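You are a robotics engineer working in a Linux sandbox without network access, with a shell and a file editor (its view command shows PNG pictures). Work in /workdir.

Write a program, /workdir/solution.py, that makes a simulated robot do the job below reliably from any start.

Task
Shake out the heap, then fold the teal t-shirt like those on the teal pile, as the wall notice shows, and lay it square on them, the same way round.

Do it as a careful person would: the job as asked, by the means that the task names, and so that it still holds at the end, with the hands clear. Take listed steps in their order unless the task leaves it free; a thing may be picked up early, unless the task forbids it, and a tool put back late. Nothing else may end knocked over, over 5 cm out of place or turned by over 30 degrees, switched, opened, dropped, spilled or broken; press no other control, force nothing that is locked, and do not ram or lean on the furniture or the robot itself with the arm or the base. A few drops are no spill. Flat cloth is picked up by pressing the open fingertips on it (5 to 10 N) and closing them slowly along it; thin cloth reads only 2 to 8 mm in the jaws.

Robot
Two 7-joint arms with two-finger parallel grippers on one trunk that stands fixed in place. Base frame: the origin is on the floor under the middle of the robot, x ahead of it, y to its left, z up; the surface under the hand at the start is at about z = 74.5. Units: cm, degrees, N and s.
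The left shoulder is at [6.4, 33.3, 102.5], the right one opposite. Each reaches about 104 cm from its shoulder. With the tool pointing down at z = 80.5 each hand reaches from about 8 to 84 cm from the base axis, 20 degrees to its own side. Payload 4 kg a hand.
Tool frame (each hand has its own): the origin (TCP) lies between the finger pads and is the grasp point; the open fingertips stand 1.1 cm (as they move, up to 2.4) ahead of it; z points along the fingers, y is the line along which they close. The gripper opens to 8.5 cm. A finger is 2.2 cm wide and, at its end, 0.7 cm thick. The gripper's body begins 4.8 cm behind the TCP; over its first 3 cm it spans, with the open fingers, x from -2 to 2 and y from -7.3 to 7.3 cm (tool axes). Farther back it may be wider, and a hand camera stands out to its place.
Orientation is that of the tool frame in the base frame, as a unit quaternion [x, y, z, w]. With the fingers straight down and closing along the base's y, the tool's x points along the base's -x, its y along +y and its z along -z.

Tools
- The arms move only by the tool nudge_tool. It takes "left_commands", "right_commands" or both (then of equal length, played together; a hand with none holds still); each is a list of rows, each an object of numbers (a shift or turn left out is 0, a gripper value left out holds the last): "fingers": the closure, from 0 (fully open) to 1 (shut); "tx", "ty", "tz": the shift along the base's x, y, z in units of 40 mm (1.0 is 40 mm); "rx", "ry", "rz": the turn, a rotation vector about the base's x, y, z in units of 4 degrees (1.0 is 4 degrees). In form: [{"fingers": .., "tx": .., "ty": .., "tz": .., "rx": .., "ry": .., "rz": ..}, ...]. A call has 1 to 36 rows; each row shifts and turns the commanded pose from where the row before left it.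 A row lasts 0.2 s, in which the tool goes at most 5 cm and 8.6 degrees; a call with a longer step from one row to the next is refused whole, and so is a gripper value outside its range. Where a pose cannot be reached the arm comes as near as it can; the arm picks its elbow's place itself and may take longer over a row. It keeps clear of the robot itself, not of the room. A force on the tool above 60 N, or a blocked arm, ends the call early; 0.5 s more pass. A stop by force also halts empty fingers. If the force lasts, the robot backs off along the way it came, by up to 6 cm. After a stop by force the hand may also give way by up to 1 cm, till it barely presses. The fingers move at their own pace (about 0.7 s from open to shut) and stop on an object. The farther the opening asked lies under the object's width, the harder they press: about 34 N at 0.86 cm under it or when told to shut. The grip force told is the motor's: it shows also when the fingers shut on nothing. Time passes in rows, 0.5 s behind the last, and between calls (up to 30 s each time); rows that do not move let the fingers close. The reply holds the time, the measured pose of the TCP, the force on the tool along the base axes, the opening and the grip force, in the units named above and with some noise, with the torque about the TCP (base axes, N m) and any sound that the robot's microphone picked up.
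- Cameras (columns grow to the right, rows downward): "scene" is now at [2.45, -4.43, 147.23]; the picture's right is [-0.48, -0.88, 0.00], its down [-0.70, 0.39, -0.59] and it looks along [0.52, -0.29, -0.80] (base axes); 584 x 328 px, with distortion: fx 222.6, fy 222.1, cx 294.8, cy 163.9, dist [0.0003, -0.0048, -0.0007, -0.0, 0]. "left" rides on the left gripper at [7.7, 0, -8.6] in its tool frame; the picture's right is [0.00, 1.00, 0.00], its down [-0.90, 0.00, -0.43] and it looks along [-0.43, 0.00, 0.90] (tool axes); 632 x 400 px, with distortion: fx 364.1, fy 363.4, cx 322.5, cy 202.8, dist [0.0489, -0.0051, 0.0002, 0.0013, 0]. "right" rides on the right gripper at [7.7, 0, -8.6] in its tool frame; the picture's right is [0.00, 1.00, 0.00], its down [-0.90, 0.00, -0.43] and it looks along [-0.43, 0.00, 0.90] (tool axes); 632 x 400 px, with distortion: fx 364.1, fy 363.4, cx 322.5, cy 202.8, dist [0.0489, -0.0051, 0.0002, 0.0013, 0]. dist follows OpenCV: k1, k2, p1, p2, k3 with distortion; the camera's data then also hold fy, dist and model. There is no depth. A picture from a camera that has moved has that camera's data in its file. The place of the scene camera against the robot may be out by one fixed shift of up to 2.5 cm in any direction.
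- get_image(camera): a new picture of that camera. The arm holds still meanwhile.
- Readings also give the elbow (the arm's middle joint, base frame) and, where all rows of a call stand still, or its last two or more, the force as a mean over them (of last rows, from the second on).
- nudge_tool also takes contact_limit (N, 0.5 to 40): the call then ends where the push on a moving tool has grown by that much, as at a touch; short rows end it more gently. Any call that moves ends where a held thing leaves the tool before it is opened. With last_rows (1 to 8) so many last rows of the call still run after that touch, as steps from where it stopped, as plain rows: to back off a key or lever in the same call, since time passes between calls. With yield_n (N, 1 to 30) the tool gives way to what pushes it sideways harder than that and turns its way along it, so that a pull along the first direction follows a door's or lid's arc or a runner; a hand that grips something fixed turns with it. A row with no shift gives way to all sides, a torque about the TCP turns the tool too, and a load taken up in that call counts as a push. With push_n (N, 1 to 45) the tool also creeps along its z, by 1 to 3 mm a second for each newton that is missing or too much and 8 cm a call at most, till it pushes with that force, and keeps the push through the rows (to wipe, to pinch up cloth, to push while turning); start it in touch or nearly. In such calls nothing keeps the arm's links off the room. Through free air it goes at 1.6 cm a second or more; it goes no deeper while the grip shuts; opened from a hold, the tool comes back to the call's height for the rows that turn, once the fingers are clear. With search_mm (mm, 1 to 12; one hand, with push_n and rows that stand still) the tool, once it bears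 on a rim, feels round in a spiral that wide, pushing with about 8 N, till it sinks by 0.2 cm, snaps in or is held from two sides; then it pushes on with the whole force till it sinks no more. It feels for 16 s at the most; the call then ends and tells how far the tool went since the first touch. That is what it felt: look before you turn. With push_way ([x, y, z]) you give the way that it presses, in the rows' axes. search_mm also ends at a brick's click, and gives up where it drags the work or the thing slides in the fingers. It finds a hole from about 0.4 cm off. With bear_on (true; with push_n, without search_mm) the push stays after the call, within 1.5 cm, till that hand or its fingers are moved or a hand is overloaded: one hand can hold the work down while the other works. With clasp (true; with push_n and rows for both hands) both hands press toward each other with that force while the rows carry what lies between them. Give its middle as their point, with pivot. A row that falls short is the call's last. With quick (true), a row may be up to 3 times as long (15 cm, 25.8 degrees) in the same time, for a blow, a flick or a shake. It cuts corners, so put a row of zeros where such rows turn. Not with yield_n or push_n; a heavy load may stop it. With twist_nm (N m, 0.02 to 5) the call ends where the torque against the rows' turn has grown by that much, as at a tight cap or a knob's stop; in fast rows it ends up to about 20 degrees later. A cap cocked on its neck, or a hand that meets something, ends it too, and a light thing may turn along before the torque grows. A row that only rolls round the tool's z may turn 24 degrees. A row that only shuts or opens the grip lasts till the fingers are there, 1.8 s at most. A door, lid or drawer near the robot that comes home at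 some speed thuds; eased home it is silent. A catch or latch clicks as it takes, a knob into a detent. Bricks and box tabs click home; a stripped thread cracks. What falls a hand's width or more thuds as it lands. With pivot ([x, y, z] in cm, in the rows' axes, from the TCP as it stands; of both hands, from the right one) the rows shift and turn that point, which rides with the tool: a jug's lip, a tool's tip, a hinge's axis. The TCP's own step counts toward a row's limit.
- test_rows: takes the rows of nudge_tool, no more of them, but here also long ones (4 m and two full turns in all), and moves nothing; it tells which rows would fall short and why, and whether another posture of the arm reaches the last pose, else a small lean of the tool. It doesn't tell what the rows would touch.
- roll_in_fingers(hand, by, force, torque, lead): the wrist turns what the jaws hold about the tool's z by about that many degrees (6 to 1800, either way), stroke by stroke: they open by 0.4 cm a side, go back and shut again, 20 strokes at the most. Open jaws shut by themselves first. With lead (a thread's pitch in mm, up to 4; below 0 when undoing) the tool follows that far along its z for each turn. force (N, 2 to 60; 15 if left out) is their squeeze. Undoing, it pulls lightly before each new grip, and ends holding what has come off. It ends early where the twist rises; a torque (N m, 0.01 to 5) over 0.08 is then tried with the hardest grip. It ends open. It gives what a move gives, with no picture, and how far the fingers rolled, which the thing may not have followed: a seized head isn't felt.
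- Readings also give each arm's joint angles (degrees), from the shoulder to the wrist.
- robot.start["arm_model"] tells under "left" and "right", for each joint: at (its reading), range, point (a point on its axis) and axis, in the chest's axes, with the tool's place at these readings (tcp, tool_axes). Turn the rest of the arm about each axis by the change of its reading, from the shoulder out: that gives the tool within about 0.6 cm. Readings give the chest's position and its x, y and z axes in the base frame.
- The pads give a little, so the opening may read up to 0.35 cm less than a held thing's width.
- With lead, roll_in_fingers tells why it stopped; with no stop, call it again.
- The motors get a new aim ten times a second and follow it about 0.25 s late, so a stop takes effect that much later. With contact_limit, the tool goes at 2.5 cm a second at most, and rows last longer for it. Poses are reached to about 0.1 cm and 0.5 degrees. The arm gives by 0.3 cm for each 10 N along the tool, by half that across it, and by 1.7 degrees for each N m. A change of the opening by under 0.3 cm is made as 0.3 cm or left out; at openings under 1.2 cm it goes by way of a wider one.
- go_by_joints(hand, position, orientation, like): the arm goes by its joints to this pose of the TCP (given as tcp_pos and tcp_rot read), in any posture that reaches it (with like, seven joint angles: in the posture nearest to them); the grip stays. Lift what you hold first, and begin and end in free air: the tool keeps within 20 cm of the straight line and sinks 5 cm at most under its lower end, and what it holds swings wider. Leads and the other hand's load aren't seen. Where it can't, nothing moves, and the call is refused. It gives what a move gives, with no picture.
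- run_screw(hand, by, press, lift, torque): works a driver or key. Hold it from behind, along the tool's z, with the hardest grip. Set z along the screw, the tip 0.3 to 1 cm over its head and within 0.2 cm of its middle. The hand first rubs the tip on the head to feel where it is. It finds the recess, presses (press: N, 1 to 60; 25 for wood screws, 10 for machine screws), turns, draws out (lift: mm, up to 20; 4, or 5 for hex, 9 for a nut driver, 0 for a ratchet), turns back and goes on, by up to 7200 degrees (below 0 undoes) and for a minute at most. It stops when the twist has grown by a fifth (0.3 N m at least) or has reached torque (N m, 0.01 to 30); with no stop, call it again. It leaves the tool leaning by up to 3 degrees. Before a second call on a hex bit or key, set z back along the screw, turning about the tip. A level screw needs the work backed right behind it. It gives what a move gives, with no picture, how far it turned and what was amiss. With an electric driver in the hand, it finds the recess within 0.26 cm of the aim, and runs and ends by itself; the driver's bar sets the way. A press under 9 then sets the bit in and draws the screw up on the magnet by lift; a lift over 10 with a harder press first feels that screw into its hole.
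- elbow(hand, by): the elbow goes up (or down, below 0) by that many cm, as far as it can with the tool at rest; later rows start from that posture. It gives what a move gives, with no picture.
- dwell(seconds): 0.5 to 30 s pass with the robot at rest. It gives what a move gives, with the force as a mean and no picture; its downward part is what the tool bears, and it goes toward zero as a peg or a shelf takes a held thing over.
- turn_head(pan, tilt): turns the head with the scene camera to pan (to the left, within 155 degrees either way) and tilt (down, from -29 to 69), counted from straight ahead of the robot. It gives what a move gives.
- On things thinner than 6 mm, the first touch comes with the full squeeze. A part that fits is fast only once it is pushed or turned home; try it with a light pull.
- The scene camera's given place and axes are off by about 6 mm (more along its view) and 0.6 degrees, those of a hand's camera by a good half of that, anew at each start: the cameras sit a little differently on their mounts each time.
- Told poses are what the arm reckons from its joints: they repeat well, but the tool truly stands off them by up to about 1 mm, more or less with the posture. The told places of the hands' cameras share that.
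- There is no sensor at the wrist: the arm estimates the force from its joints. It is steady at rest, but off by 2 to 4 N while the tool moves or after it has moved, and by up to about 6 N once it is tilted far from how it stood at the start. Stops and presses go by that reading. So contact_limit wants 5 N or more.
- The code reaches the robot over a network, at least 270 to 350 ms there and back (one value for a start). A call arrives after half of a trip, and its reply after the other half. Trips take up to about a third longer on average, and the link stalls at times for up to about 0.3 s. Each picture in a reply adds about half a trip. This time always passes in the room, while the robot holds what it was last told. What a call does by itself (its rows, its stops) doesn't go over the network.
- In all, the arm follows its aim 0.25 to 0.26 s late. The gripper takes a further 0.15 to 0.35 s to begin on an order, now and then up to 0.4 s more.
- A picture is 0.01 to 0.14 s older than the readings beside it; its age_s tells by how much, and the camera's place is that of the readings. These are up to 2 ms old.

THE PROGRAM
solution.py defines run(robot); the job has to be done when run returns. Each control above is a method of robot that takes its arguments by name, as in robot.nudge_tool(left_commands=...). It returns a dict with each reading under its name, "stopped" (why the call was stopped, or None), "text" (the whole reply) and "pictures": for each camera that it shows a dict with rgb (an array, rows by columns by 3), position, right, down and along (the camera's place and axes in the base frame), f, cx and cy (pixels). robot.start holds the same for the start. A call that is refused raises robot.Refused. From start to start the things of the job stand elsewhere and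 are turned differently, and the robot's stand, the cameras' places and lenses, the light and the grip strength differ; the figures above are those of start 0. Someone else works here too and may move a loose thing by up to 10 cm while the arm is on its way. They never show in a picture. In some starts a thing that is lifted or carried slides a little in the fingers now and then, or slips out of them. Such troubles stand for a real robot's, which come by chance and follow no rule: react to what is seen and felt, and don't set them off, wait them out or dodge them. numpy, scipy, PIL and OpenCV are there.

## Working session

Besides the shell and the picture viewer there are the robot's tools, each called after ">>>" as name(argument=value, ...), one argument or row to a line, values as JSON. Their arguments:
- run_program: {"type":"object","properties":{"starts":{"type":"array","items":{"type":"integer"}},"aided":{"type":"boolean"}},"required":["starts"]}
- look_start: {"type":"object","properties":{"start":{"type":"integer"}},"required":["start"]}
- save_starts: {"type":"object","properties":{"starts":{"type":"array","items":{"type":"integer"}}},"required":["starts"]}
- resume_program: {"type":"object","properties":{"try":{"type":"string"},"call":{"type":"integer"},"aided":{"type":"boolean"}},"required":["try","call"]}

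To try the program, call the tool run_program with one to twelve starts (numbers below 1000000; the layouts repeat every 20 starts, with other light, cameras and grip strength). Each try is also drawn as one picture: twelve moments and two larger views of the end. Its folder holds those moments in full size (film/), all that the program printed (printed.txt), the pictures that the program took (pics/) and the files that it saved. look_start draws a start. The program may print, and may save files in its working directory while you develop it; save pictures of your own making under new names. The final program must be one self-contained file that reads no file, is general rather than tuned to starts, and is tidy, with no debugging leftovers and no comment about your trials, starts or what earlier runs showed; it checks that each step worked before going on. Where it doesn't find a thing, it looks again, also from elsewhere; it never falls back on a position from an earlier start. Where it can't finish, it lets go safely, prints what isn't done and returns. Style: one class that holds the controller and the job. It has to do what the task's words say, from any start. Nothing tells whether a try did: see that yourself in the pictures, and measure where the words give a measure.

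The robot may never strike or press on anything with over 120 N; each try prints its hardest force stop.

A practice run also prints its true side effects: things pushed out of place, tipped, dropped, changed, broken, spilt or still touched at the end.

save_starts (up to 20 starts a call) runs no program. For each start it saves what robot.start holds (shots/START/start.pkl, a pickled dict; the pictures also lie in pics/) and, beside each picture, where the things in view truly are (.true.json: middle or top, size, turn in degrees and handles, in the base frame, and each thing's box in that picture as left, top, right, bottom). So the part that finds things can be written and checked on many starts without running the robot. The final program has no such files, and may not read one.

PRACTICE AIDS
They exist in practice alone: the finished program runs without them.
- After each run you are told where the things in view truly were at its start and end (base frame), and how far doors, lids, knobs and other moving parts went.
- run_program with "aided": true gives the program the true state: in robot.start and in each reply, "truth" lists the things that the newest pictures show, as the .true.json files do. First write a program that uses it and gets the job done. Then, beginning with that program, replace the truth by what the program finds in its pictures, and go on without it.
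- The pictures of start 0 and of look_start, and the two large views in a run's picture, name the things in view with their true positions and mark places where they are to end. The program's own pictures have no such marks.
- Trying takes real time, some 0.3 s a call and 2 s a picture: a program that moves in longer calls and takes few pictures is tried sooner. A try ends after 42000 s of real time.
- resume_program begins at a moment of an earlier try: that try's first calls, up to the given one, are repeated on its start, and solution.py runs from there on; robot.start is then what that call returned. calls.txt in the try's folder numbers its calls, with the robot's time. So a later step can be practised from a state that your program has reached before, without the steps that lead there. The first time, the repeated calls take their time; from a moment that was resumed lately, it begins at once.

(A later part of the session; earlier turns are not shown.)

View /workdir/dev/o.png

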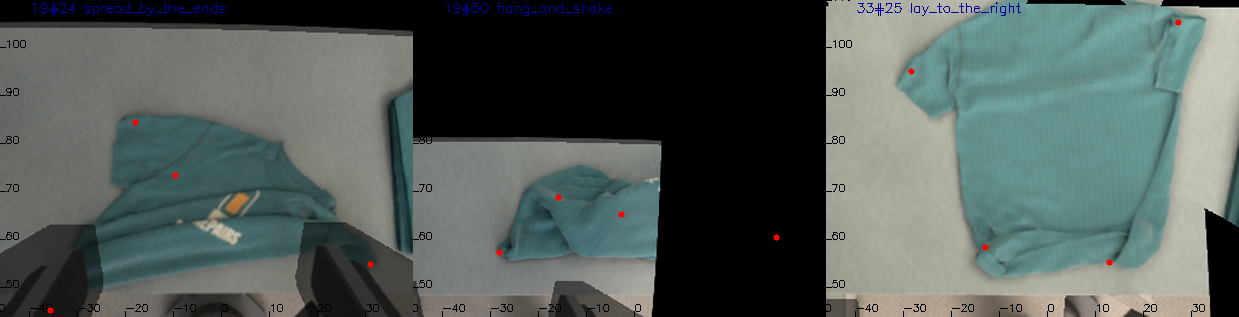

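```bash
cd /workdir/dev; wc -l src/*.py; cat src/a_base.py src/b_ctl.py src/c_grip.py
```

```text
  338 src/a_base.py
  150 src/b_ctl.py
   51 src/c_grip.py
   73 src/d1_open.py
   93 src/d2_fold.py
   49 src/e_pile.py
   77 src/f_stack.py
   76 src/g_job.py
    4 src/z_run.py
  911 total
"""Shake out the teal t-shirt, fold it as the wall notice shows and lay it on the pile.

Places are given in the table's frame: u runs to the right along the table, v away from the
robot and z up from its top, in cm. A *frame* is (u, v, turn) of a thing lying on the table.
A *pose* of a hand is (u, v, z) of its shut fingertips, their lean from straight down toward
u and v, and the heading of the hand's camera, in degrees.

Only the right hand reaches the pile, and it takes two hands to lay the folded shirt down flat.
So the pile is slid to where both reach, and slid back with the shirt on it.
"""
import re
from types import SimpleNamespace

import cv2
import numpy as np
from scipy import ndimage
from scipy.spatial.transform import Rotation
from scipy.stats import siegelslopes

L, R = "left", "right"
AXES = np.array([[-1, -1, 0], [1, -1, 0], [0, 0, 2 ** .5]]) / 2 ** .5   # u, v, z in the base frame
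ORIGIN = np.array([0, 0, 74.5])
NEAR_EDGE, BACK_EDGE = 48.6, 120.5
SHOULDER = {L: AXES @ ([6.4, 33.3, 102.5] - ORIGIN), R: AXES @ ([6.4, -33.3, 102.5] - ORIGIN)}
UPPER_ARM, FOREARM, HAND, FINGERTIP = 42.08, 31.44, 33.35, 2.4
ELBOW_ROLL = {L: -8, R: -18}            # the third joint's angle in the posture that the arms keep
OPEN, EMPTY = 8.5, 0.15                 # openings: widest, and less than any cloth reads

PARKED = np.array([-28, 38, 16, 1, 15, 85])      # the left hand's pose when it is not needed

# One half of the flat shirt, from the middle of its hem, and the size of a folded one.
HEM, PIT, CUFF, TIP = (25, 0), (25.3, 40), (30, 38.8), (37, 50.5)
SLEEVE_TOP, SHOULDER_END, NECK, NAPE = (30, 56.3), (20.5, 61.2), (7.4, 65.8), (2.5, 64.1)
WIDTH, LENGTH, PILE_TOP = 28.6, 36.0, 3.9
STRIP = 27.8                            # the width with the sides in; the last fold spreads it

OPENED = np.array([-3, 53, -6])         # the frame in which the shirt is laid out to be looked over
LAID = np.array([-12, 53, 0])           # the frame in which it is laid out for folding
PACKAGE = np.array([-22.5, 72.5, 9])    # the frame from which the folded shirt is turned over
ATTEMPTS, LAYS = 4, 5

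SIDE_Z, SIDE_STROKE, SIDE_OPEN, TIP_BITE = (2., 2.8), 4.5, 2.2, 1.
HEM_END, HEM_HEIGHT, HEM_STROKE, HEM_OPEN = 73.7, 3, 3.5, 2.2
FLIP_CORNER, FLIP_ROLL, FLIP_TURN, FLIP_TOP, FLIP_HEIGHT, FLIP_STROKE, FLIP_OPEN, FLIP_FAR = 45, 90, 80, 10.5, 6.8, 4.5, 2.2, 24
FLIP_TIMING = .1, .3, .66, .92, 1
LANDING = np.array([1.5, -2, 6])        # how the turned shirt lies against the mirror image of its grips

# The map that pictures are drawn onto.
PIXELS = 4.0
MAP_U, MAP_V = np.meshgrid(np.arange(-66, 104, 1 / PIXELS), np.arange(36, 121, 1 / PIXELS))
MAP_CORNER = np.array([MAP_U[0, 0], MAP_V[0, 0]])


def unit(azimuth):
    angle = np.radians(azimuth)
    return np.stack([np.cos(angle), np.sin(angle)], -1)


def bearing(way):
    return np.degrees(np.arctan2(way[..., 1], way[..., 0]))


def place(frame, points):
    """Where points given in a frame (or in each of many frames) lie on the table."""
    frame, points = np.asarray(frame, float), np.asarray(points, float)
    if frame.ndim > 1 and points.ndim > 1:
        frame = frame[:, None]
    turn = frame[..., 2]
    return frame[..., :2] + points[..., :1] * unit(turn) + points[..., 1:] * unit(turn + 90)


def within(frame, points):
    """Points on the table, as seen from a frame."""
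    return place([0, 0, -frame[2]], np.asarray(points) - frame[:2])


def outline(corners, side=1, step=1.0):
    """Evenly spaced points and their outward normals along an anticlockwise polyline."""
    corners = np.array(corners, float)
    run = np.r_[0, np.cumsum(np.linalg.norm(np.diff(corners, axis=0), axis=1))]
    marks = np.arange(step / 2, run[-1], step)
    points = np.stack([np.interp(marks, run, corners[:, k]) for k in (0, 1)], 1)
    normals = unit(bearing(np.gradient(points, axis=0)) - 90)
    return np.stack([points, normals]) * [side, 1]


# ---------------------------------------------------------------- poses of the hands

def pose(at, height, azimuth=90.0, tilt=0.0, heading=None):
    """Fingertips over `at`, leaning by `tilt` toward `azimuth`."""
    return np.r_[at[:2], height, tilt * unit(azimuth), azimuth if heading is None else heading]


def shifted(p, way=(0, 0), up=0.0):
    return p + np.r_[way, up, 0, 0, 0]


def attitude(p):
    """The tool's axes (as columns) in the table's frame."""
    p = np.asarray(p)
    lean = Rotation.from_rotvec(np.radians(np.stack([p[..., 4], -p[..., 3], 0 * p[..., 3]], -1)))
    down = Rotation.from_euler("xz", np.stack([0 * p[..., 5] + 180, p[..., 5]], -1), degrees=True)
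    return (lean * down).as_matrix()


def pose_from(tips, axes, near):
    """The pose of these tool axes, with its heading unwound to lie near `near`."""
    lean = np.degrees(np.arccos(np.clip(-axes[2, 2], -1, 1))) * unit(bearing(axes[:, 2]))
    heading = -bearing((attitude(np.r_[tips, lean, 0]).T @ axes)[:, 0])
    return np.r_[tips, lean, (heading - near + 180) % 360 - 180 + near]


def pointing(lean):
    tilt = np.radians(np.linalg.norm(lean, axis=-1, keepdims=True))
    return np.concatenate([np.sin(tilt) * unit(bearing(lean)), -np.cos(tilt)], -1)


def strain(hand, tips, way):
    """How far the elbow and the wrist go beyond their easy range with the fingers along `way`."""
    wrist = np.asarray(tips) - HAND * way - SHOULDER[hand]
    out = np.hypot(wrist[..., 0], wrist[..., 1])
    span = np.hypot(out, wrist[..., 2])
    elbow = np.arccos(np.clip((span ** 2 - UPPER_ARM ** 2 - FOREARM ** 2) / (2 * UPPER_ARM * FOREARM), -1, 1))
    slope = np.arctan2(out, wrist[..., 2]) + elbow \
        - np.arctan2(FOREARM * np.sin(elbow), UPPER_ARM + FOREARM * np.cos(elbow))
    outward = (way[..., :2] * wrist[..., :2]).sum(-1) / out
    bend = np.degrees(np.arccos(np.clip(np.sin(slope) * outward + np.cos(slope) * way[..., 2], -1, 1)))
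    bend *= np.sign(np.cos(slope) * outward - np.sin(slope) * way[..., 2])
    excess = [20 * (span - 71.2), 6 * (np.degrees(elbow) - 141), 3 * (10 - bend), 3 * (bend - 105), 3 * (12 - out)]
    return np.maximum(excess, 0).sum(0)


def eased(hand, p):
    """The pose, leaning more or less where the arm needs it."""
    way = p[3:5] + 8 * unit(bearing(p[:2] - SHOULDER[hand][:2]))
    more = np.arange(-60, 100, .5)
    leans = p[3:5] + more[:, None] * unit(bearing(way))
    return np.r_[p[:3], leans[np.argmin(np.abs(more) + strain(hand, p[:3], pointing(leans)))], p[5]]


def fingertip_retreat(gap):
    """How far open fingertips stand behind shut ones."""
    return 1.3 * (gap / OPEN) ** 2.6


def stance(hand, at, closing, gap, height=0.0, scoop=0.0, pitch=0.0, heading=None, firm=False):
    """A reachable pose whose lower fingertip rests at `height`, the jaws' middle over `at`.

    The jaws close along azimuth `closing` (if `firm`, exactly; else the tips are kept level
    instead). They lean by `scoop` that way, and by about `pitch` toward the camera's heading.
    """
    wanted = bearing(at - SHOULDER[hand][:2]) if heading is None else heading
    square = closing + 90 + 180 * np.round((wanted - closing - 90) / 180)
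    swing, bank = ([0.], np.arange(-10, 11, 2.)) if firm else (np.arange(-60, 61, 2.), [0.])
    swing, bank, nod = (g.ravel() for g in np.meshgrid(swing, bank, np.arange(-30, 66, 1.)))
    sideways = (bank + scoop) * np.sign(unit(closing) @ unit(square + 90))
    axes = Rotation.from_euler("yxz", np.c_[nod, 180 + sideways, square + swing], degrees=True).as_matrix()
    cost = np.abs(swing) + 1.5 * np.abs(bank) + .7 * np.abs(nod - pitch)
    axes = axes[np.argmin(cost + strain(hand, np.r_[at, height + 1], axes[:, :, 2]))]
    tips = np.r_[at, height] + fingertip_retreat(gap) * axes[:, 2]
    tips[:2] += .8 * np.clip(4 * axes[2, 0], -1, 1) * axes[:2, 0]
    tips[2] += 1.1 * abs(axes[2, 0]) + (gap / 2 + .7) * abs(axes[2, 1])
    return pose_from(tips, axes, square)


def abreast(near, far, span):
    """The far hand's poses, each moved along v until it is `span` from the near hand's."""
    near, far = np.array(near), np.array(far)
    far[:, 1] = near[:, 1] + np.sqrt(span ** 2 - (far[:, 0] - near[:, 0]) ** 2 - (far[:, 2] - near[:, 2]) ** 2)
    return {L: near, R: far}


def arc(start, end, rise):
    """Waypoints that carry a held edge over from one pose to another."""
    shape = (.1, .4), (.4, 1), (.6, 1), (.88, .5), (1, 0)
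    return [shifted(start + (end - start) * share, up=rise * part) for share, part in shape]


# ---------------------------------------------------------------- pictures

def project(picture, points):
    """Pixel places of points given in the table's frame."""
    camera = np.array([picture[k] for k in ("right", "down", "along")], float)
    seen = (points @ AXES + ORIGIN - np.array(picture["position"], float)) @ camera.T
    x, y = (seen[..., k] / np.maximum(seen[..., 2], 1e-3) for k in (0, 1))
    k1, k2, p1, p2, k3 = picture["dist"]
    r2 = np.minimum(x * x + y * y, 4)
    radial = 1 + k1 * r2 + k2 * r2 ** 2 + k3 * r2 ** 3
    return (picture["f"] * (x * radial + 2 * p1 * x * y + p2 * (r2 + 2 * x * x)) + picture["cx"],
            picture["fy"] * (y * radial + p1 * (r2 + 2 * y * y) + 2 * p2 * x * y) + picture["cy"])


def unhidden(picture, gap):
    """The pixels of a hand's camera that its own fingers leave free."""
    free = np.ones(picture["rgb"].shape[:2], np.float32)
    tip = FINGERTIP + .1 - fingertip_retreat(gap)
    profile = (-.15, tip), (1.2, tip), (-.15, -3), (2.2, -1.5), (4.5, -5)
    for side in (-1, 1):
        finger = np.array([[x, side * (gap / 2 + y), z] for x in (-1.3, 1.3) for y, z in profile])
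        seen = (finger - [7.7, 0, -8.6]) @ np.array([[0, 1, 0], [-.9, 0, -.43], [-.43, 0, .9]]).T
        pixels = seen[:, :2] / seen[:, 2:] * picture["f"] + [picture["cx"], picture["cy"]]
        cv2.fillConvexPoly(free, cv2.convexHull(pixels.astype(np.int32)), 0)
    free[:3] = 0
    return cv2.erode(free, np.ones((9, 9)))


def top_view(picture, gap, height):
    """A hand's picture on the map, for things at this height: what is seen, and what is teal."""
    cols, rows = (a.astype(np.float32) for a in project(picture, np.dstack([MAP_U, MAP_V, 0 * MAP_U + height])))
    rgb = cv2.remap(cv2.GaussianBlur(picture["rgb"].astype(np.float32), (0, 0), .7), cols, rows, cv2.INTER_LINEAR)
    seen = cv2.remap(unhidden(picture, gap), cols, rows, cv2.INTER_LINEAR) > .99
    hue = np.log((rgb[..., 1] + rgb[..., 2]) / 2 + 6) - np.log(rgb[..., 0] + 6)
    on_table = seen & (MAP_V > NEAR_EDGE + 1.5)
    table_hue = min(np.percentile(hue[on_table], 20), .2) if on_table.any() else 0
    teal = ndimage.binary_opening(seen & (hue > table_hue + .2))
    foot = AXES @ (picture["position"] - ORIGIN)
    slant = np.where(seen, np.hypot(MAP_U - foot[0], MAP_V - foot[1]) / foot[2], np.inf)
    return SimpleNamespace(rgb=rgb, seen=seen, teal=teal, slant=slant)


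def merged(views):
    """One map from several, each place taken from the view that looks down on it most steeply."""
    best = np.argmin([view.slant for view in views], axis=0)
    rows, cols = np.indices(best.shape)
    return SimpleNamespace(**{name: np.array([vars(view)[name] for view in views])[best, rows, cols]
                              for name in vars(views[0])})


def patch(view, near, least=40):
    """The patch of cloth nearest to a place, with its rim and the distance from that; or None."""
    away, nearest = ndimage.distance_transform_edt(~view.seen, return_indices=True)
    labels, _ = ndimage.label(ndimage.binary_fill_holes(view.teal[tuple(nearest)] & (away < 6 * PIXELS)))
    large = np.bincount(labels[view.seen], minlength=labels.max() + 1) > least * PIXELS ** 2
    large[0] = False
    if not large.any():
        return None
    mask = labels == labels.flat[np.argmin(np.where(large[labels], np.hypot(MAP_U - near[0], MAP_V - near[1]), 1e9))]
    outside = ndimage.distance_transform_edt(~mask) - ndimage.distance_transform_edt(mask) + mask - .5
    outside = ndimage.gaussian_filter(outside / PIXELS, 1)
    rim = max(cv2.findContours(mask.astype(np.uint8), cv2.RETR_EXTERNAL, cv2.CHAIN_APPROX_NONE)[0], key=len)
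    rim = outline(rim[::-1, 0] / PIXELS + MAP_CORNER, step=.5)[0]
    return SimpleNamespace(
        mask=mask, seen=view.seen.astype(np.float32), outside=outside, slope=np.gradient(outside, 1 / PIXELS)[::-1],
        rim=rim, points=np.c_[MAP_U[mask], MAP_V[mask]], area=mask.sum() / PIXELS ** 2,
        printed=(mask & view.seen & ~view.teal).sum() / PIXELS ** 2)


def sample(field, points):
    cells = (np.asarray(points) - MAP_CORNER) * PIXELS
    return ndimage.map_coordinates(field, [cells[..., 1], cells[..., 0]], order=1, mode="nearest")


def fit(cloth, shape, guesses, tolerance=.8):
    """The frame in which an outline best follows the patch's rim, and the share of it that does."""
    frames = np.atleast_2d(np.array(guesses, float))
    for scale in (4, 3, 2, 2, 1.5, 1, 1, tolerance, tolerance, tolerance, None):
        points = place(frames, shape[0])
        miss, seen = sample(cloth.outside, points), sample(cloth.seen, points) > .9
        slope = np.stack([sample(s, points) for s in cloth.slope], -1)
        alike = seen & ((slope * place(frames * [0, 0, 1], shape[1])).sum(-1) > .3)
        if scale:
            arm = points - frames[:, None, :2]
            rate = np.dstack([slope, np.radians(slope[..., 1] * arm[..., 0] - slope[..., 0] * arm[..., 1])])
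            weight = alike / (1 + (miss / scale) ** 2) ** 2
            normal = np.einsum("gp,gpi,gpj->gij", weight, rate, rate) + np.diag([.2, .2, .02])
            frames = frames - np.linalg.solve(normal, np.einsum("gp,gpi,gp->gi", weight, rate, miss)[..., None])[..., 0]
    share = (alike * np.exp(-(miss / tolerance) ** 2 / 2)).sum(1) / np.maximum(seen.sum(1), .7 * seen.shape[1])
    return frames[np.argmax(share)], share.max()


def edge_along(cloth, start, azimuth, reach):
    """Where a line from inside the patch leaves it, if that is in view; else None."""
    line = start + np.arange(0, reach, .05)[:, None] * unit(azimuth)
    beyond = np.nonzero(sample(cloth.outside, line) > 0)[0]
    if len(beyond) and beyond[0] and sample(cloth.seen, line[beyond[:1]])[0] > .9:
        return line[beyond[0]]
    return None


def fold_line(cloth, frame, side, stations):
    """The frame along a long edge of the patch, and how far anything sticks out beyond it."""
    edge = [edge_along(cloth, place(frame, [0, y]), frame[2] + 90 - 90 * side, 45) for y in stations]
    edge = [point for point in edge if point is not None]
    if len(edge) < len(stations) / 2:
        raise RuntimeError("the shirt's edge is not in view")
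    across, along = within(frame, edge).T
    slope, offset = siegelslopes(across, along)
    line = np.r_[place(frame, [offset, 0]), frame[2] - np.degrees(np.arctan(slope))]
    return line, np.max(side * within(line, edge)[:, 0])


def protrusion(cloth, near=None):
    """The end of the lobe that sticks out most from a heap (near a place), and where it points."""
    depth = -cloth.outside
    radius = min(7, depth.max() - 1)
    beyond = ndimage.distance_transform_edt(depth < radius) / PIXELS
    rim = cloth.rim[(sample(cloth.seen, cloth.rim) > .9) & (cloth.rim[:, 1] > NEAR_EDGE + 2)]
    off = 0 if near is None else np.maximum(np.linalg.norm(rim - near, axis=1) - 8, 0)
    tip = rim[np.argmax(sample(beyond, rim) - off)]
    return tip, outward(cloth, tip)


def outward(cloth, tip):
    """The azimuth in which the patch points at a place on its rim."""
    return bearing(tip - cloth.points[np.linalg.norm(cloth.points - tip, axis=1) < 8].mean(0))


def around(frame, shift, turn):
    """Guesses near a frame, turned about the middle of the shirt's body."""
    middle = np.array([0, 35])
    return [np.r_[place(frame, middle) + [du, dv] - place([0, 0, frame[2] + dt], middle), frame[2] + dt]
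            for du in (-shift, 0, shift) for dv in (-shift, 0, shift) for dt in (-turn, 0, turn)]


def sleeve(side):
    """The outline of one sleeve, on to beyond the neck."""
    beyond = np.array([NAPE, NECK, np.add(NECK, SHOULDER_END) / 2]) * [-1, 1]
    return outline([CUFF, TIP, SLEEVE_TOP, SHOULDER_END, NECK, NAPE, *beyond], side)


def flank(side):
    return outline([(10, 0), HEM, (PIT[0], PIT[1] - 5)], side)


def sleeve_top(frame, side):
    """The grip on the upper edge of a sleeve that lies in this frame."""
    return dict(at=place(frame, [29 * side, 53.3]), closing=frame[2] - 15 * side, gap=5.5, pitch=10)


def box(cloth):
    """The frame and the size of the upright rectangle that a folded shirt fills."""
    def spans(turn, share):
        return np.percentile(place([0, 0, -turn], cloth.rim), [share, 100 - share], axis=0)
    turn = min(np.arange(-40, 40, .5), key=lambda t: np.prod(np.diff(spans(t, 4), axis=0)))
    low, high = np.c_[spans(turn, 9)[:, 0], spans(turn, 1.5)[:, 1]]
    return np.r_[place([0, 0, turn], (low + high) / 2), turn], high - low


class ShirtFolder:
    """Drives the two arms and does the job. A step that goes wrong raises RuntimeError."""

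    def __init__(self, robot):
        self.robot = robot
        self.reading = robot.start
        self.poses = {}                 # where each hand will be once the queued rows have run
        self.rows = []                  # per row: hand -> (pose, opening or None)
        self.pile = None                # the pile's frame when last seen
        self.home = None                # the pile's own frame, while it stands elsewhere
        self.package = None             # the folded shirt's frame and size
        self.end = None                 # a place near which an end of the shirt was left
        self.stacked = False            # whether the shirt may lie on the pile
        for hand in (L, R):
            self.resync(hand)

    # ------------------------------------------------------------ moving

    def measured(self, hand):
        """The place of the hand's TCP and its axes, in the base frame."""
        return np.array(self.reading[hand + "_tcp_pos"]), Rotation.from_quat(self.reading[hand + "_tcp_rot"]).as_matrix()

    def resync(self, hand):
        tcp, axes = self.measured(hand)
        tips = AXES @ (tcp + FINGERTIP * axes[:, 2] - ORIGIN)
        self.poses[hand] = pose_from(tips, AXES @ axes, self.poses[hand][5] if hand in self.poses else 90)

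    def gap(self, hand):
        return self.reading[hand + "_finger_gap"]

    def holds(self, hand):
        return EMPTY < self.gap(hand) < 1.4

    def go(self, paths, step=4.8, turn=8.0, gaps=None):
        """Queue a joint move of the hands through their waypoints (or to a single pose)."""
        paths = {hand: list(np.atleast_2d(path)) for hand, path in paths.items()}
        count = max(map(len, paths.values()))
        fine, effort = {}, 1e-9
        for hand, path in paths.items():
            path = [self.poses[hand]] * (count + 1 - len(path)) + path
            between = [eased(hand, p) for a, b in zip(path, path[1:]) for p in np.linspace(a, b, 17)[1:]]
            fine[hand] = np.array(path[:1] + between)
            axes = attitude(fine[hand])
            shifts = np.linalg.norm(np.diff(fine[hand][:, :3] - FINGERTIP * axes[:, :, 2], axis=0), axis=1)
            turns = np.degrees(Rotation.from_matrix(axes[1:] @ axes[:-1].transpose(0, 2, 1)).magnitude())
            effort = np.maximum(effort, np.maximum(shifts / step, turns / turn))
            self.poses[hand] = fine[hand][-1]
        run = np.r_[0, np.cumsum(effort)]
        for mark in np.linspace(0, run[-1], int(np.ceil(run[-1])) + 1)[1:]:
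            self.rows.append({hand: (np.array([np.interp(mark, run, column) for column in fine[hand].T]),
                                     (gaps or {}).get(hand)) for hand in paths})

    def creep(self, gaps, count, way=(0, 0), up=.05):
        """Queue rows that barely move, while the fingers go to these openings."""
        for _ in range(count):
            for hand in gaps:
                self.poses[hand] = shifted(self.poses[hand], way, up)
            self.rows.append({hand: (self.poses[hand], gap) for hand, gap in gaps.items()})

    def commands(self, hand, rows, longest):
        tcp, axes = self.measured(hand)
        commands = []
        for row in rows:
            p, gap = row.get(hand, (None, None))
            shift = turn = np.zeros(3)
            if p is not None:
                aim = AXES.T @ attitude(p)
                shift = p[:3] @ AXES + ORIGIN - FINGERTIP * aim[:, 2] - tcp
                turn = Rotation.from_matrix(aim @ axes.T).as_rotvec(degrees=True)
                shift = shift * min(1, 4.98 * longest / (np.linalg.norm(shift) + 1e-9))
                turn = turn * min(1, 8.55 * longest / (np.linalg.norm(turn) + 1e-9))
                tcp, axes = tcp + shift, Rotation.from_rotvec(turn, degrees=True).as_matrix() @ axes
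            commands.append(dict(zip(("tx", "ty", "tz", "rx", "ry", "rz"), (np.r_[shift, turn] / 4).tolist())))
            if gap is not None:
                commands[-1]["fingers"] = float(1 - gap / OPEN)
        return commands

    def play(self, closing=(), **options):
        """Run the queued rows, and check that the hands got there and kept what they held."""
        rows, self.rows = self.rows, []
        while rows:
            part = rows[:int(np.ceil(len(rows) / np.ceil(len(rows) / 36)))]
            hands = [hand for hand in (L, R) if any(hand in row for row in part)]
            self.reading = self.robot.nudge_tool(
                **{hand + "_commands": self.commands(hand, part, 3 if options.get("quick") else 1) for hand in hands},
                **options)
            stop, text = self.reading["stopped"], self.reading["text"]
            row = re.search(r"(?:stopped in|arm can:) row (\d+)", text)
            short = re.search(r"short by ([\d.]+) cm", text)
            trouble = None
            if any(self.gap(hand) < EMPTY for hand in (L, R) if hand not in closing):
                trouble = "the cloth slipped out of the fingers"
            elif "out of reach" in text:
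                trouble = None if row and short and float(short.group(1)) < 2.5 else "a place is out of reach"
            elif stop and "contact_limit" not in options and not (row and "left the tool" in text):
                trouble = f"a move was stopped: {stop}"
            if trouble or "contact_limit" in options:
                for hand in (L, R):
                    self.resync(hand)
                if trouble:
                    raise RuntimeError(trouble)
                return
            rows = rows[max(1, int(row.group(1)) - (not short)) if row else len(part):]

    # ------------------------------------------------------------ looking

    def view(self, hand, height=.4):
        return top_view(self.robot.get_image(camera=hand)["pictures"][hand], self.gap(hand), height)

    def look(self, spots, height=.4, park=True):
        """Bring the right hand over these places, open, and return what its camera sees."""
        views = []
        for spot in np.atleast_2d(spots) - [0, 6]:
            here = self.poses[R]
            azimuth = np.clip(bearing(spot - SHOULDER[R][:2]) + 5, 62, 95)
            paths = {R: [shifted(here, up=max(0, 14 - here[2])), pose(spot, 51, azimuth, 22, 90)]}
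            if park and not np.allclose(self.poses[L], PARKED, atol=2):
                paths[L] = self.aside()
            self.go(paths, gaps={R: OPEN})
            self.play()
            views.append(self.view(R, height))
        for hand in (L, R) if park else (R,):
            self.straighten(hand)
        return merged(views)

    def straighten(self, hand):
        """Bring the elbow high and a little outward, out of the other arm's way."""
        like = np.array(self.reading[hand + "_joint angles"], float)
        roll = ELBOW_ROLL[hand]
        if abs(like[2] - roll) < (12 if hand == L else 20):
            return
        tips, bend = self.poses[hand], np.radians(like[3])
        wrist = (tips[:3] - HAND * pointing(tips[3:5]) - SHOULDER[hand]) @ AXES
        pitch = np.arctan2(np.hypot(*wrist[:2]), wrist[2]) - np.arctan2(np.sin(bend), UPPER_ARM / FOREARM + np.cos(bend))
        swing = np.degrees(np.arctan2(FOREARM * np.sin(bend) * np.sin(np.radians(roll)), np.hypot(*wrist[:2])))
        like[[0, 1, 2, 4]] = bearing(wrist) * (1 if hand == R else -1) + swing, np.degrees(pitch), roll, -roll
        try:
            self.reading = self.robot.go_by_joints(hand=hand, position=list(self.reading[hand + "_tcp_pos"]),
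                                                   orientation=list(self.reading[hand + "_tcp_rot"]), like=like.tolist())
        except self.robot.Refused:
            self.reading = self.robot.elbow(hand=hand, by=20)

    def shirt_in(self, view, near):
        """The patch of cloth nearest to a place, leaving out the pile."""
        across, along = within(self.pile, np.dstack([MAP_U, MAP_V])).transpose(2, 0, 1)
        view.seen &= (across < -WIDTH / 2 - 2) | (across > WIDTH / 2 + 6) | (np.abs(along) > LENGTH / 2 + 4)
        cloth = patch(view, near)
        if cloth is None:
            raise RuntimeError("the shirt is not in view")
        return cloth

    # ------------------------------------------------------------ gripping

    def bear(self, hands, force):
        """Lower or raise fingertips that touch until they press with about this force."""
        for _ in range(5):
            lack = {hand: force - self.reading[hand + "_ft_force"][2] for hand in hands}
            moves = {hand: shifted(self.poses[hand], up=-np.clip(n / 18, -1, .4))
                     for hand, n in lack.items() if abs(n) > 5}
            if not moves:
                return
            self.go(moves)
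            self.play()

    def pinch(self, grips, force=8.0, rise=2.0, sweep=(0, 0)):
        """Press the open fingertips on the cloth and close them; try wider if they come up empty.

        `grips` holds the arguments of each hand's stance.
        """
        for wider in (0, 1.5, 3):
            opening = {hand: grip["gap"] + wider for hand, grip in grips.items()}
            spots = {hand: stance(hand, **{**grip, "gap": opening[hand]}) for hand, grip in grips.items()}
            if wider:
                self.creep(opening, 4)
            else:
                self.go({hand: shifted(p, up=8) for hand, p in spots.items()}, gaps=opening)
            self.go({hand: shifted(p, up=2) for hand, p in spots.items()})
            self.go({hand: shifted(p, up=-force / 25) for hand, p in spots.items()}, step=1.5)
            self.play()
            self.bear(spots, force)
            if np.any(sweep):
                self.go({hand: shifted(self.poses[hand], sweep) for hand in spots}, step=1)
            self.creep(dict.fromkeys(spots, 0), 5, (.03, .03), .02)
            self.go({hand: shifted(self.poses[hand], up=rise + force / 25) for hand in spots})
            self.play(closing=spots)
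            grips = {hand: grip for hand, grip in grips.items() if not self.holds(hand)}
            if not grips:
                return
        raise RuntimeError("the fingers did not get hold of the cloth")

    def release(self, hands, azimuth, stroke=0.0, gap=3.5):
        """Queue: open a little, stroke the held edge out toward `azimuth`, and rise."""
        self.creep(dict.fromkeys(hands, gap), 4, .15 * unit(azimuth), .02)
        if stroke:
            self.go({hand: shifted(self.poses[hand], stroke * unit(azimuth)) for hand in hands}, step=2)
        self.go({hand: shifted(self.poses[hand], up=6) for hand in hands})

    def aside(self):
        """The left hand's way to its place off the table."""
        here = self.poses[L]
        return [np.r_[(here[:2] + PARKED[:2]) / 2, max(here[2], 15), (here[3:] + PARKED[3:]) / 2], PARKED]
```

```bash
cd /workdir/dev; cat src/d1_open.py src/d2_fold.py
```

```text
    # ------------------------------------------------------------ shaking out

    def find_heap(self):
        """The shirt's patch, seen from right above, wherever it lies on the table."""
        for near in np.array([(-10, 75), (-35, 75), (20, 75), (-10, 102)], float):
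            try:
                middle = self.shirt_in(self.look(near, 1.0), near).points.mean(0)
            except RuntimeError:
                continue
            return self.shirt_in(self.look(np.clip(middle, (-30, 62), (30, 95)), 1.0), middle)
        raise RuntimeError("the shirt is not on the table")

    def hang_and_shake(self):
        """Lift the heap by an end that sticks out, shake it, and lay it down full length."""
        tip, azimuth = protrusion(self.find_heap(), self.end)
        self.end = None
        self.pinch({R: dict(at=tip - 2.8 * unit(azimuth), closing=azimuth + 90, gap=6, height=.2)})
        top = pose((-36, 68), 80, 135, 80)
        self.go({R: [shifted(self.poses[R], up=22), top]})
        self.play()
        for _ in range(3):
            self.go({R: shifted(top, (4, 0), -7)}, step=14, turn=24)
            self.creep({R: 0}, 1)
            self.go({R: top}, step=14, turn=24)
            self.creep({R: 0}, 1)
        self.play(quick=True)
        self.go({R: [pose((-2, 65), 46, 110, 40), pose((31, 64), 11, 80, 0)]})
        self.go({L: pose((-31, 52), 30, 90, 30)}, gaps={L: OPEN})
        self.play()

    def spread_by_the_ends(self):
        """Take the other end too, and lay the shirt down hanging between the hands."""
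        cloth = self.shirt_in(self.view(L, 1.0), (-25, 64))
        tail = self.end = cloth.rim[np.argmin(cloth.rim[:, 0])]
        if np.linalg.norm(tail - self.poses[R][:2]) < 52:
            raise RuntimeError("the shirt was not held by an end")
        azimuth = outward(cloth, tail)
        self.pinch({L: dict(at=tail - 3 * unit(azimuth), closing=azimuth + 90, gap=6.5, height=.2)})
        span = np.linalg.norm(self.poses[R][:2] - self.poses[L][:2]) + 4
        right = np.sqrt(span ** 2 - 12 ** 2) - 34
        self.go({L: [pose((-32, 68), 22, 92, 50), pose((-34, 77), 51.5, 95, 88), pose((-34, 77), 43, 95, 80),
                     pose((-34, 54), 12, 95, 30), pose((-34, 49), 4, 95, 20)],
                 R: [pose((right - 2, 78), 25, 90, 30), pose((right, 89), 53.5, 112, 70), pose((right, 89), 45, 108, 60),
                     pose((right, 63), 13, 80, 5), pose((right, 58), 5, 70, 0)]})
        self.release([R], -90, gap=5)

    def lay_by_a_side(self):
        """Take the sleeve that now lies free, and lay the shirt down to the right, collar away."""
        held, dropped = self.poses[L][:2], self.poses[R][:2]
        way, diagonal = bearing(dropped - held), bearing(np.add(TIP, HEM))
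        cloth = self.shirt_in(self.look((-2, 78), park=False), (0, 70))
        fits = []
        for side, end in ((-1, HEM), (1, TIP)):         # the left hand has a corner of the hem, or a sleeve
            turn = way + side * (diagonal + 12)
            guess = np.r_[held - place([0, 0, turn], [2.5 - end[0], end[1]]), turn]
            fits.append(fit(cloth, sleeve(side), around(guess, 5, 12)))
        (frame, share), (_, mirrored) = fits
        if share < max(.5, mirrored):
            self.end = cloth.rim[np.argmax(cloth.rim @ unit(way + 90))]
            raise RuntimeError("no sleeve lies free beside the corner that is held")
        self.end = None
        self.pinch({R: sleeve_top(frame, -1)})
        self.lay_to_the_right(50.5)

    def lay_to_the_right(self, span):
        """Hang the shirt from the side that the hands hold, and lay it down with that side on the right."""
        self.go(abreast([pose((-28, 52), 24, 90, 35), pose((-32, 45), 58, 92, 55)],
                        [pose((-20, 0), 30, 95, 50), pose((-42, 0), 69.5, 122, 80)], span))
        self.creep({L: 0, R: 0}, 2)
        self.go(abreast([pose((-29, 55), 45, 90, 45), pose((9, 55.5), 10, 60, 30, 70), pose((16, 55.5), 4, 52, 30, 65)],
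                        [pose((-25, 0), 53, 110, 70), pose((20, 0), 11, 88, 28), pose((27, 0), 4, 84, 25)], span))
        self.release((L, R), 0, gap=4.5)

    # ------------------------------------------------------------ folding

    def find_side(self, side, guess):
        """One side of the shirt: its frames, the grips on its hem and its sleeve, and if it lies flat."""
        spots = place(guess, [[14 * side, 8], [0, 30], [20 * side, 50]])
        cloth = self.shirt_in(self.look(np.maximum(spots, (-20, 60))), place(guess, [0, 35]))
        body, body_share = fit(cloth, flank(side), around(guess, 5, 8))
        arm, arm_share = fit(cloth, sleeve(side), around(body, 3, 8))
        out = body[2] + 90 - 90 * side
        corner = edge_along(cloth, place(body, [17 * side, 2.5]), out, 11)
        if min(body_share, arm_share) < .45 or corner is None:
            raise RuntimeError("the shirt does not lie open")
        tip = cloth.rim[np.argmin(np.linalg.norm(cloth.rim - place(arm, [side * (TIP[0] + 4), TIP[1]]), axis=1))]
        grips = {L: dict(at=corner - 1.1 * unit(out), closing=body[2] - 20 * (side > 0), gap=4.5, pitch=10),
                 R: dict(at=tip - TIP_BITE * unit(out), closing=body[2], gap=4.5, pitch=10)}
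        tucked = TIP[0] - side * within(arm, tip)[0]
        slack = within(arm, corner)[1] - 2.5
        return SimpleNamespace(side=side, cloth=cloth, body=body, arm=arm, grips=grips, tucked=max(tucked, 0),
                               slack=np.clip(slack, 0, 2.5), flat=min(body_share, arm_share) > .6 and tucked < 6.5 and slack < 5.5)

    def take_side(self, found, grips):
        """Pinch a side with both hands. Returns how far apart they then hold it taut."""
        self.pinch(grips, rise=1.5)
        return np.linalg.norm(grips[R]["at"] - grips[L]["at"]) + found.slack + .3

    def fold_sides(self):
        """Lay the shirt out until it lies flat and face down, and fold both sides in."""
        for _ in range(LAYS):
            found = self.find_side(-1, OPENED)
            if found.flat and found.cloth.printed < 20:
                self.fold_left_side(found)
                found = self.find_side(1, LAID)
                if found.flat and self.fold_right_side(found):
                    return
            self.lay_to_the_right(self.take_side(found, {**found.grips, R: sleeve_top(found.arm, found.side)}))
        raise RuntimeError("the shirt does not come to lie flat")

    def fold_left_side(self, found):
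        """Lift the shirt by its left side, lay it out smooth, and fold that side in."""
        span, short = self.take_side(found, found.grips), found.tucked
        u, v = LAID[:2] + (0, 3)
        near = [pose((u + 2, v), 25, 80, 30), pose((u + 16, v), 52, 72, 50), pose((u + 27, v), 60, 60, 58),
                pose((u + 26.5, v), 46, 60, 52), pose((u - 9, v), 9, 85, 20), pose((u - 19.5, v), 3.5, 90, 20)]
        far = [pose((u - 6, 0), 34, 100, 45), pose((u + 19, 0), 67, 92, 65), pose((u + 43, 0), 75, 85, 70),
               pose((u + 29.5, 0), 60, 88, 55), pose((u - 11, 0), 21, 100, 45), pose((u - 28.5 + .4 * short, 0), 12, 112, 50)]
        self.go(abreast(near, [shifted(p, up=-.93 * short) for p in far], span))
        self.play()
        ends = abreast([pose((u - 11, v), SIDE_Z[0], 90, 15)], [pose((u + 2 - short, 0), SIDE_Z[1], 98, 40)], span - .3)
        self.go({hand: arc(self.poses[hand], ends[hand][0], rise) for hand, rise in ((L, 2), (R, 5))}, step=3.5)
        self.release((L, R), 0, stroke=SIDE_STROKE, gap=SIDE_OPEN)

    def fold_right_side(self, found):
        """Fold the other side in along the first fold, if that one is straight and well placed."""
        line, bulge = fold_line(found.cloth, found.body, -1, np.arange(4, 57, 2))
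        middle = within(line, [found.body[:2], place(found.arm, [0, NAPE[1]])])[:, 0]
        if bulge > 2 or np.abs(middle - STRIP / 2).max() > 3:
            return False
        self.take_side(found, found.grips)
        paths = {}
        for hand, height, rise in ((L, SIDE_Z[0], 3), (R, SIDE_Z[1], 8)):
            across, along = within(line, found.grips[hand]["at"])
            lean_u, lean_v, heading = self.poses[hand][3:]
            end = np.r_[place(line, [2 * (STRIP + 1) - across, along]), height, -lean_u, lean_v, 180 - heading]
            paths[hand] = arc(self.poses[hand], end, rise)
        self.go(paths, step=3.5)
        self.release((L, R), line[2] + 180, stroke=SIDE_STROKE, gap=SIDE_OPEN)
        return True

    def fold_hem(self):
        """Draw the shirt nearer by its hem, and lay the hem up to the shoulders."""
        cloth = self.shirt_in(self.look(place(LAID, [[0, 50], [0, 30], [0, 10]]), .8), place(LAID, [0, 33]))
        frame, size = box(cloth)
        frame[:2] = place(frame, [0, -size[1] / 2])
        lines, bulges = zip(*(fold_line(cloth, frame, side, np.arange(4, 57, 2)) for side in (-1, 1)))
        widths = within(lines[0], place(lines[1], [[0, 4], [0, 56]]))[:, 0]
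        if np.abs(widths - STRIP).max() > 3 or max(bulges) > 2.5 or abs(size[1] - NECK[1]) > 4:
            raise RuntimeError("the sides are not folded in neatly")
        turn, grips = np.mean(lines, 0)[2], {}
        for hand, line, side in zip((L, R), lines, (-1, 1)):
            edge = edge_along(cloth, place(line, [-2 * side, 6]), turn - 90, 10)
            if edge is None:
                raise RuntimeError("the hem is not in view")
            grips[hand] = dict(at=edge + .6 * unit(turn + 90), closing=turn + 90, gap=4, scoop=6, firm=True, heading=180)
        self.pinch(grips)
        paths, up = {}, unit(turn + 90) / unit(turn + 90)[1]
        for hand, side in ((L, -1), (R, 1)):
            at = grips[hand]["at"] + .3 * side * unit(turn)
            paths[hand] = [pose(at + (v - at[1]) * up, height, heading=self.poses[hand][5])
                           for v, height in ((43, 9), (29.5, 23), (46, 25), (61, 16), (HEM_END, HEM_HEIGHT))]
        paths[R][-1][4] = -20
        self.go(paths, step=4)
        self.release((L, R), turn + 90, stroke=HEM_STROKE, gap=HEM_OPEN)
```

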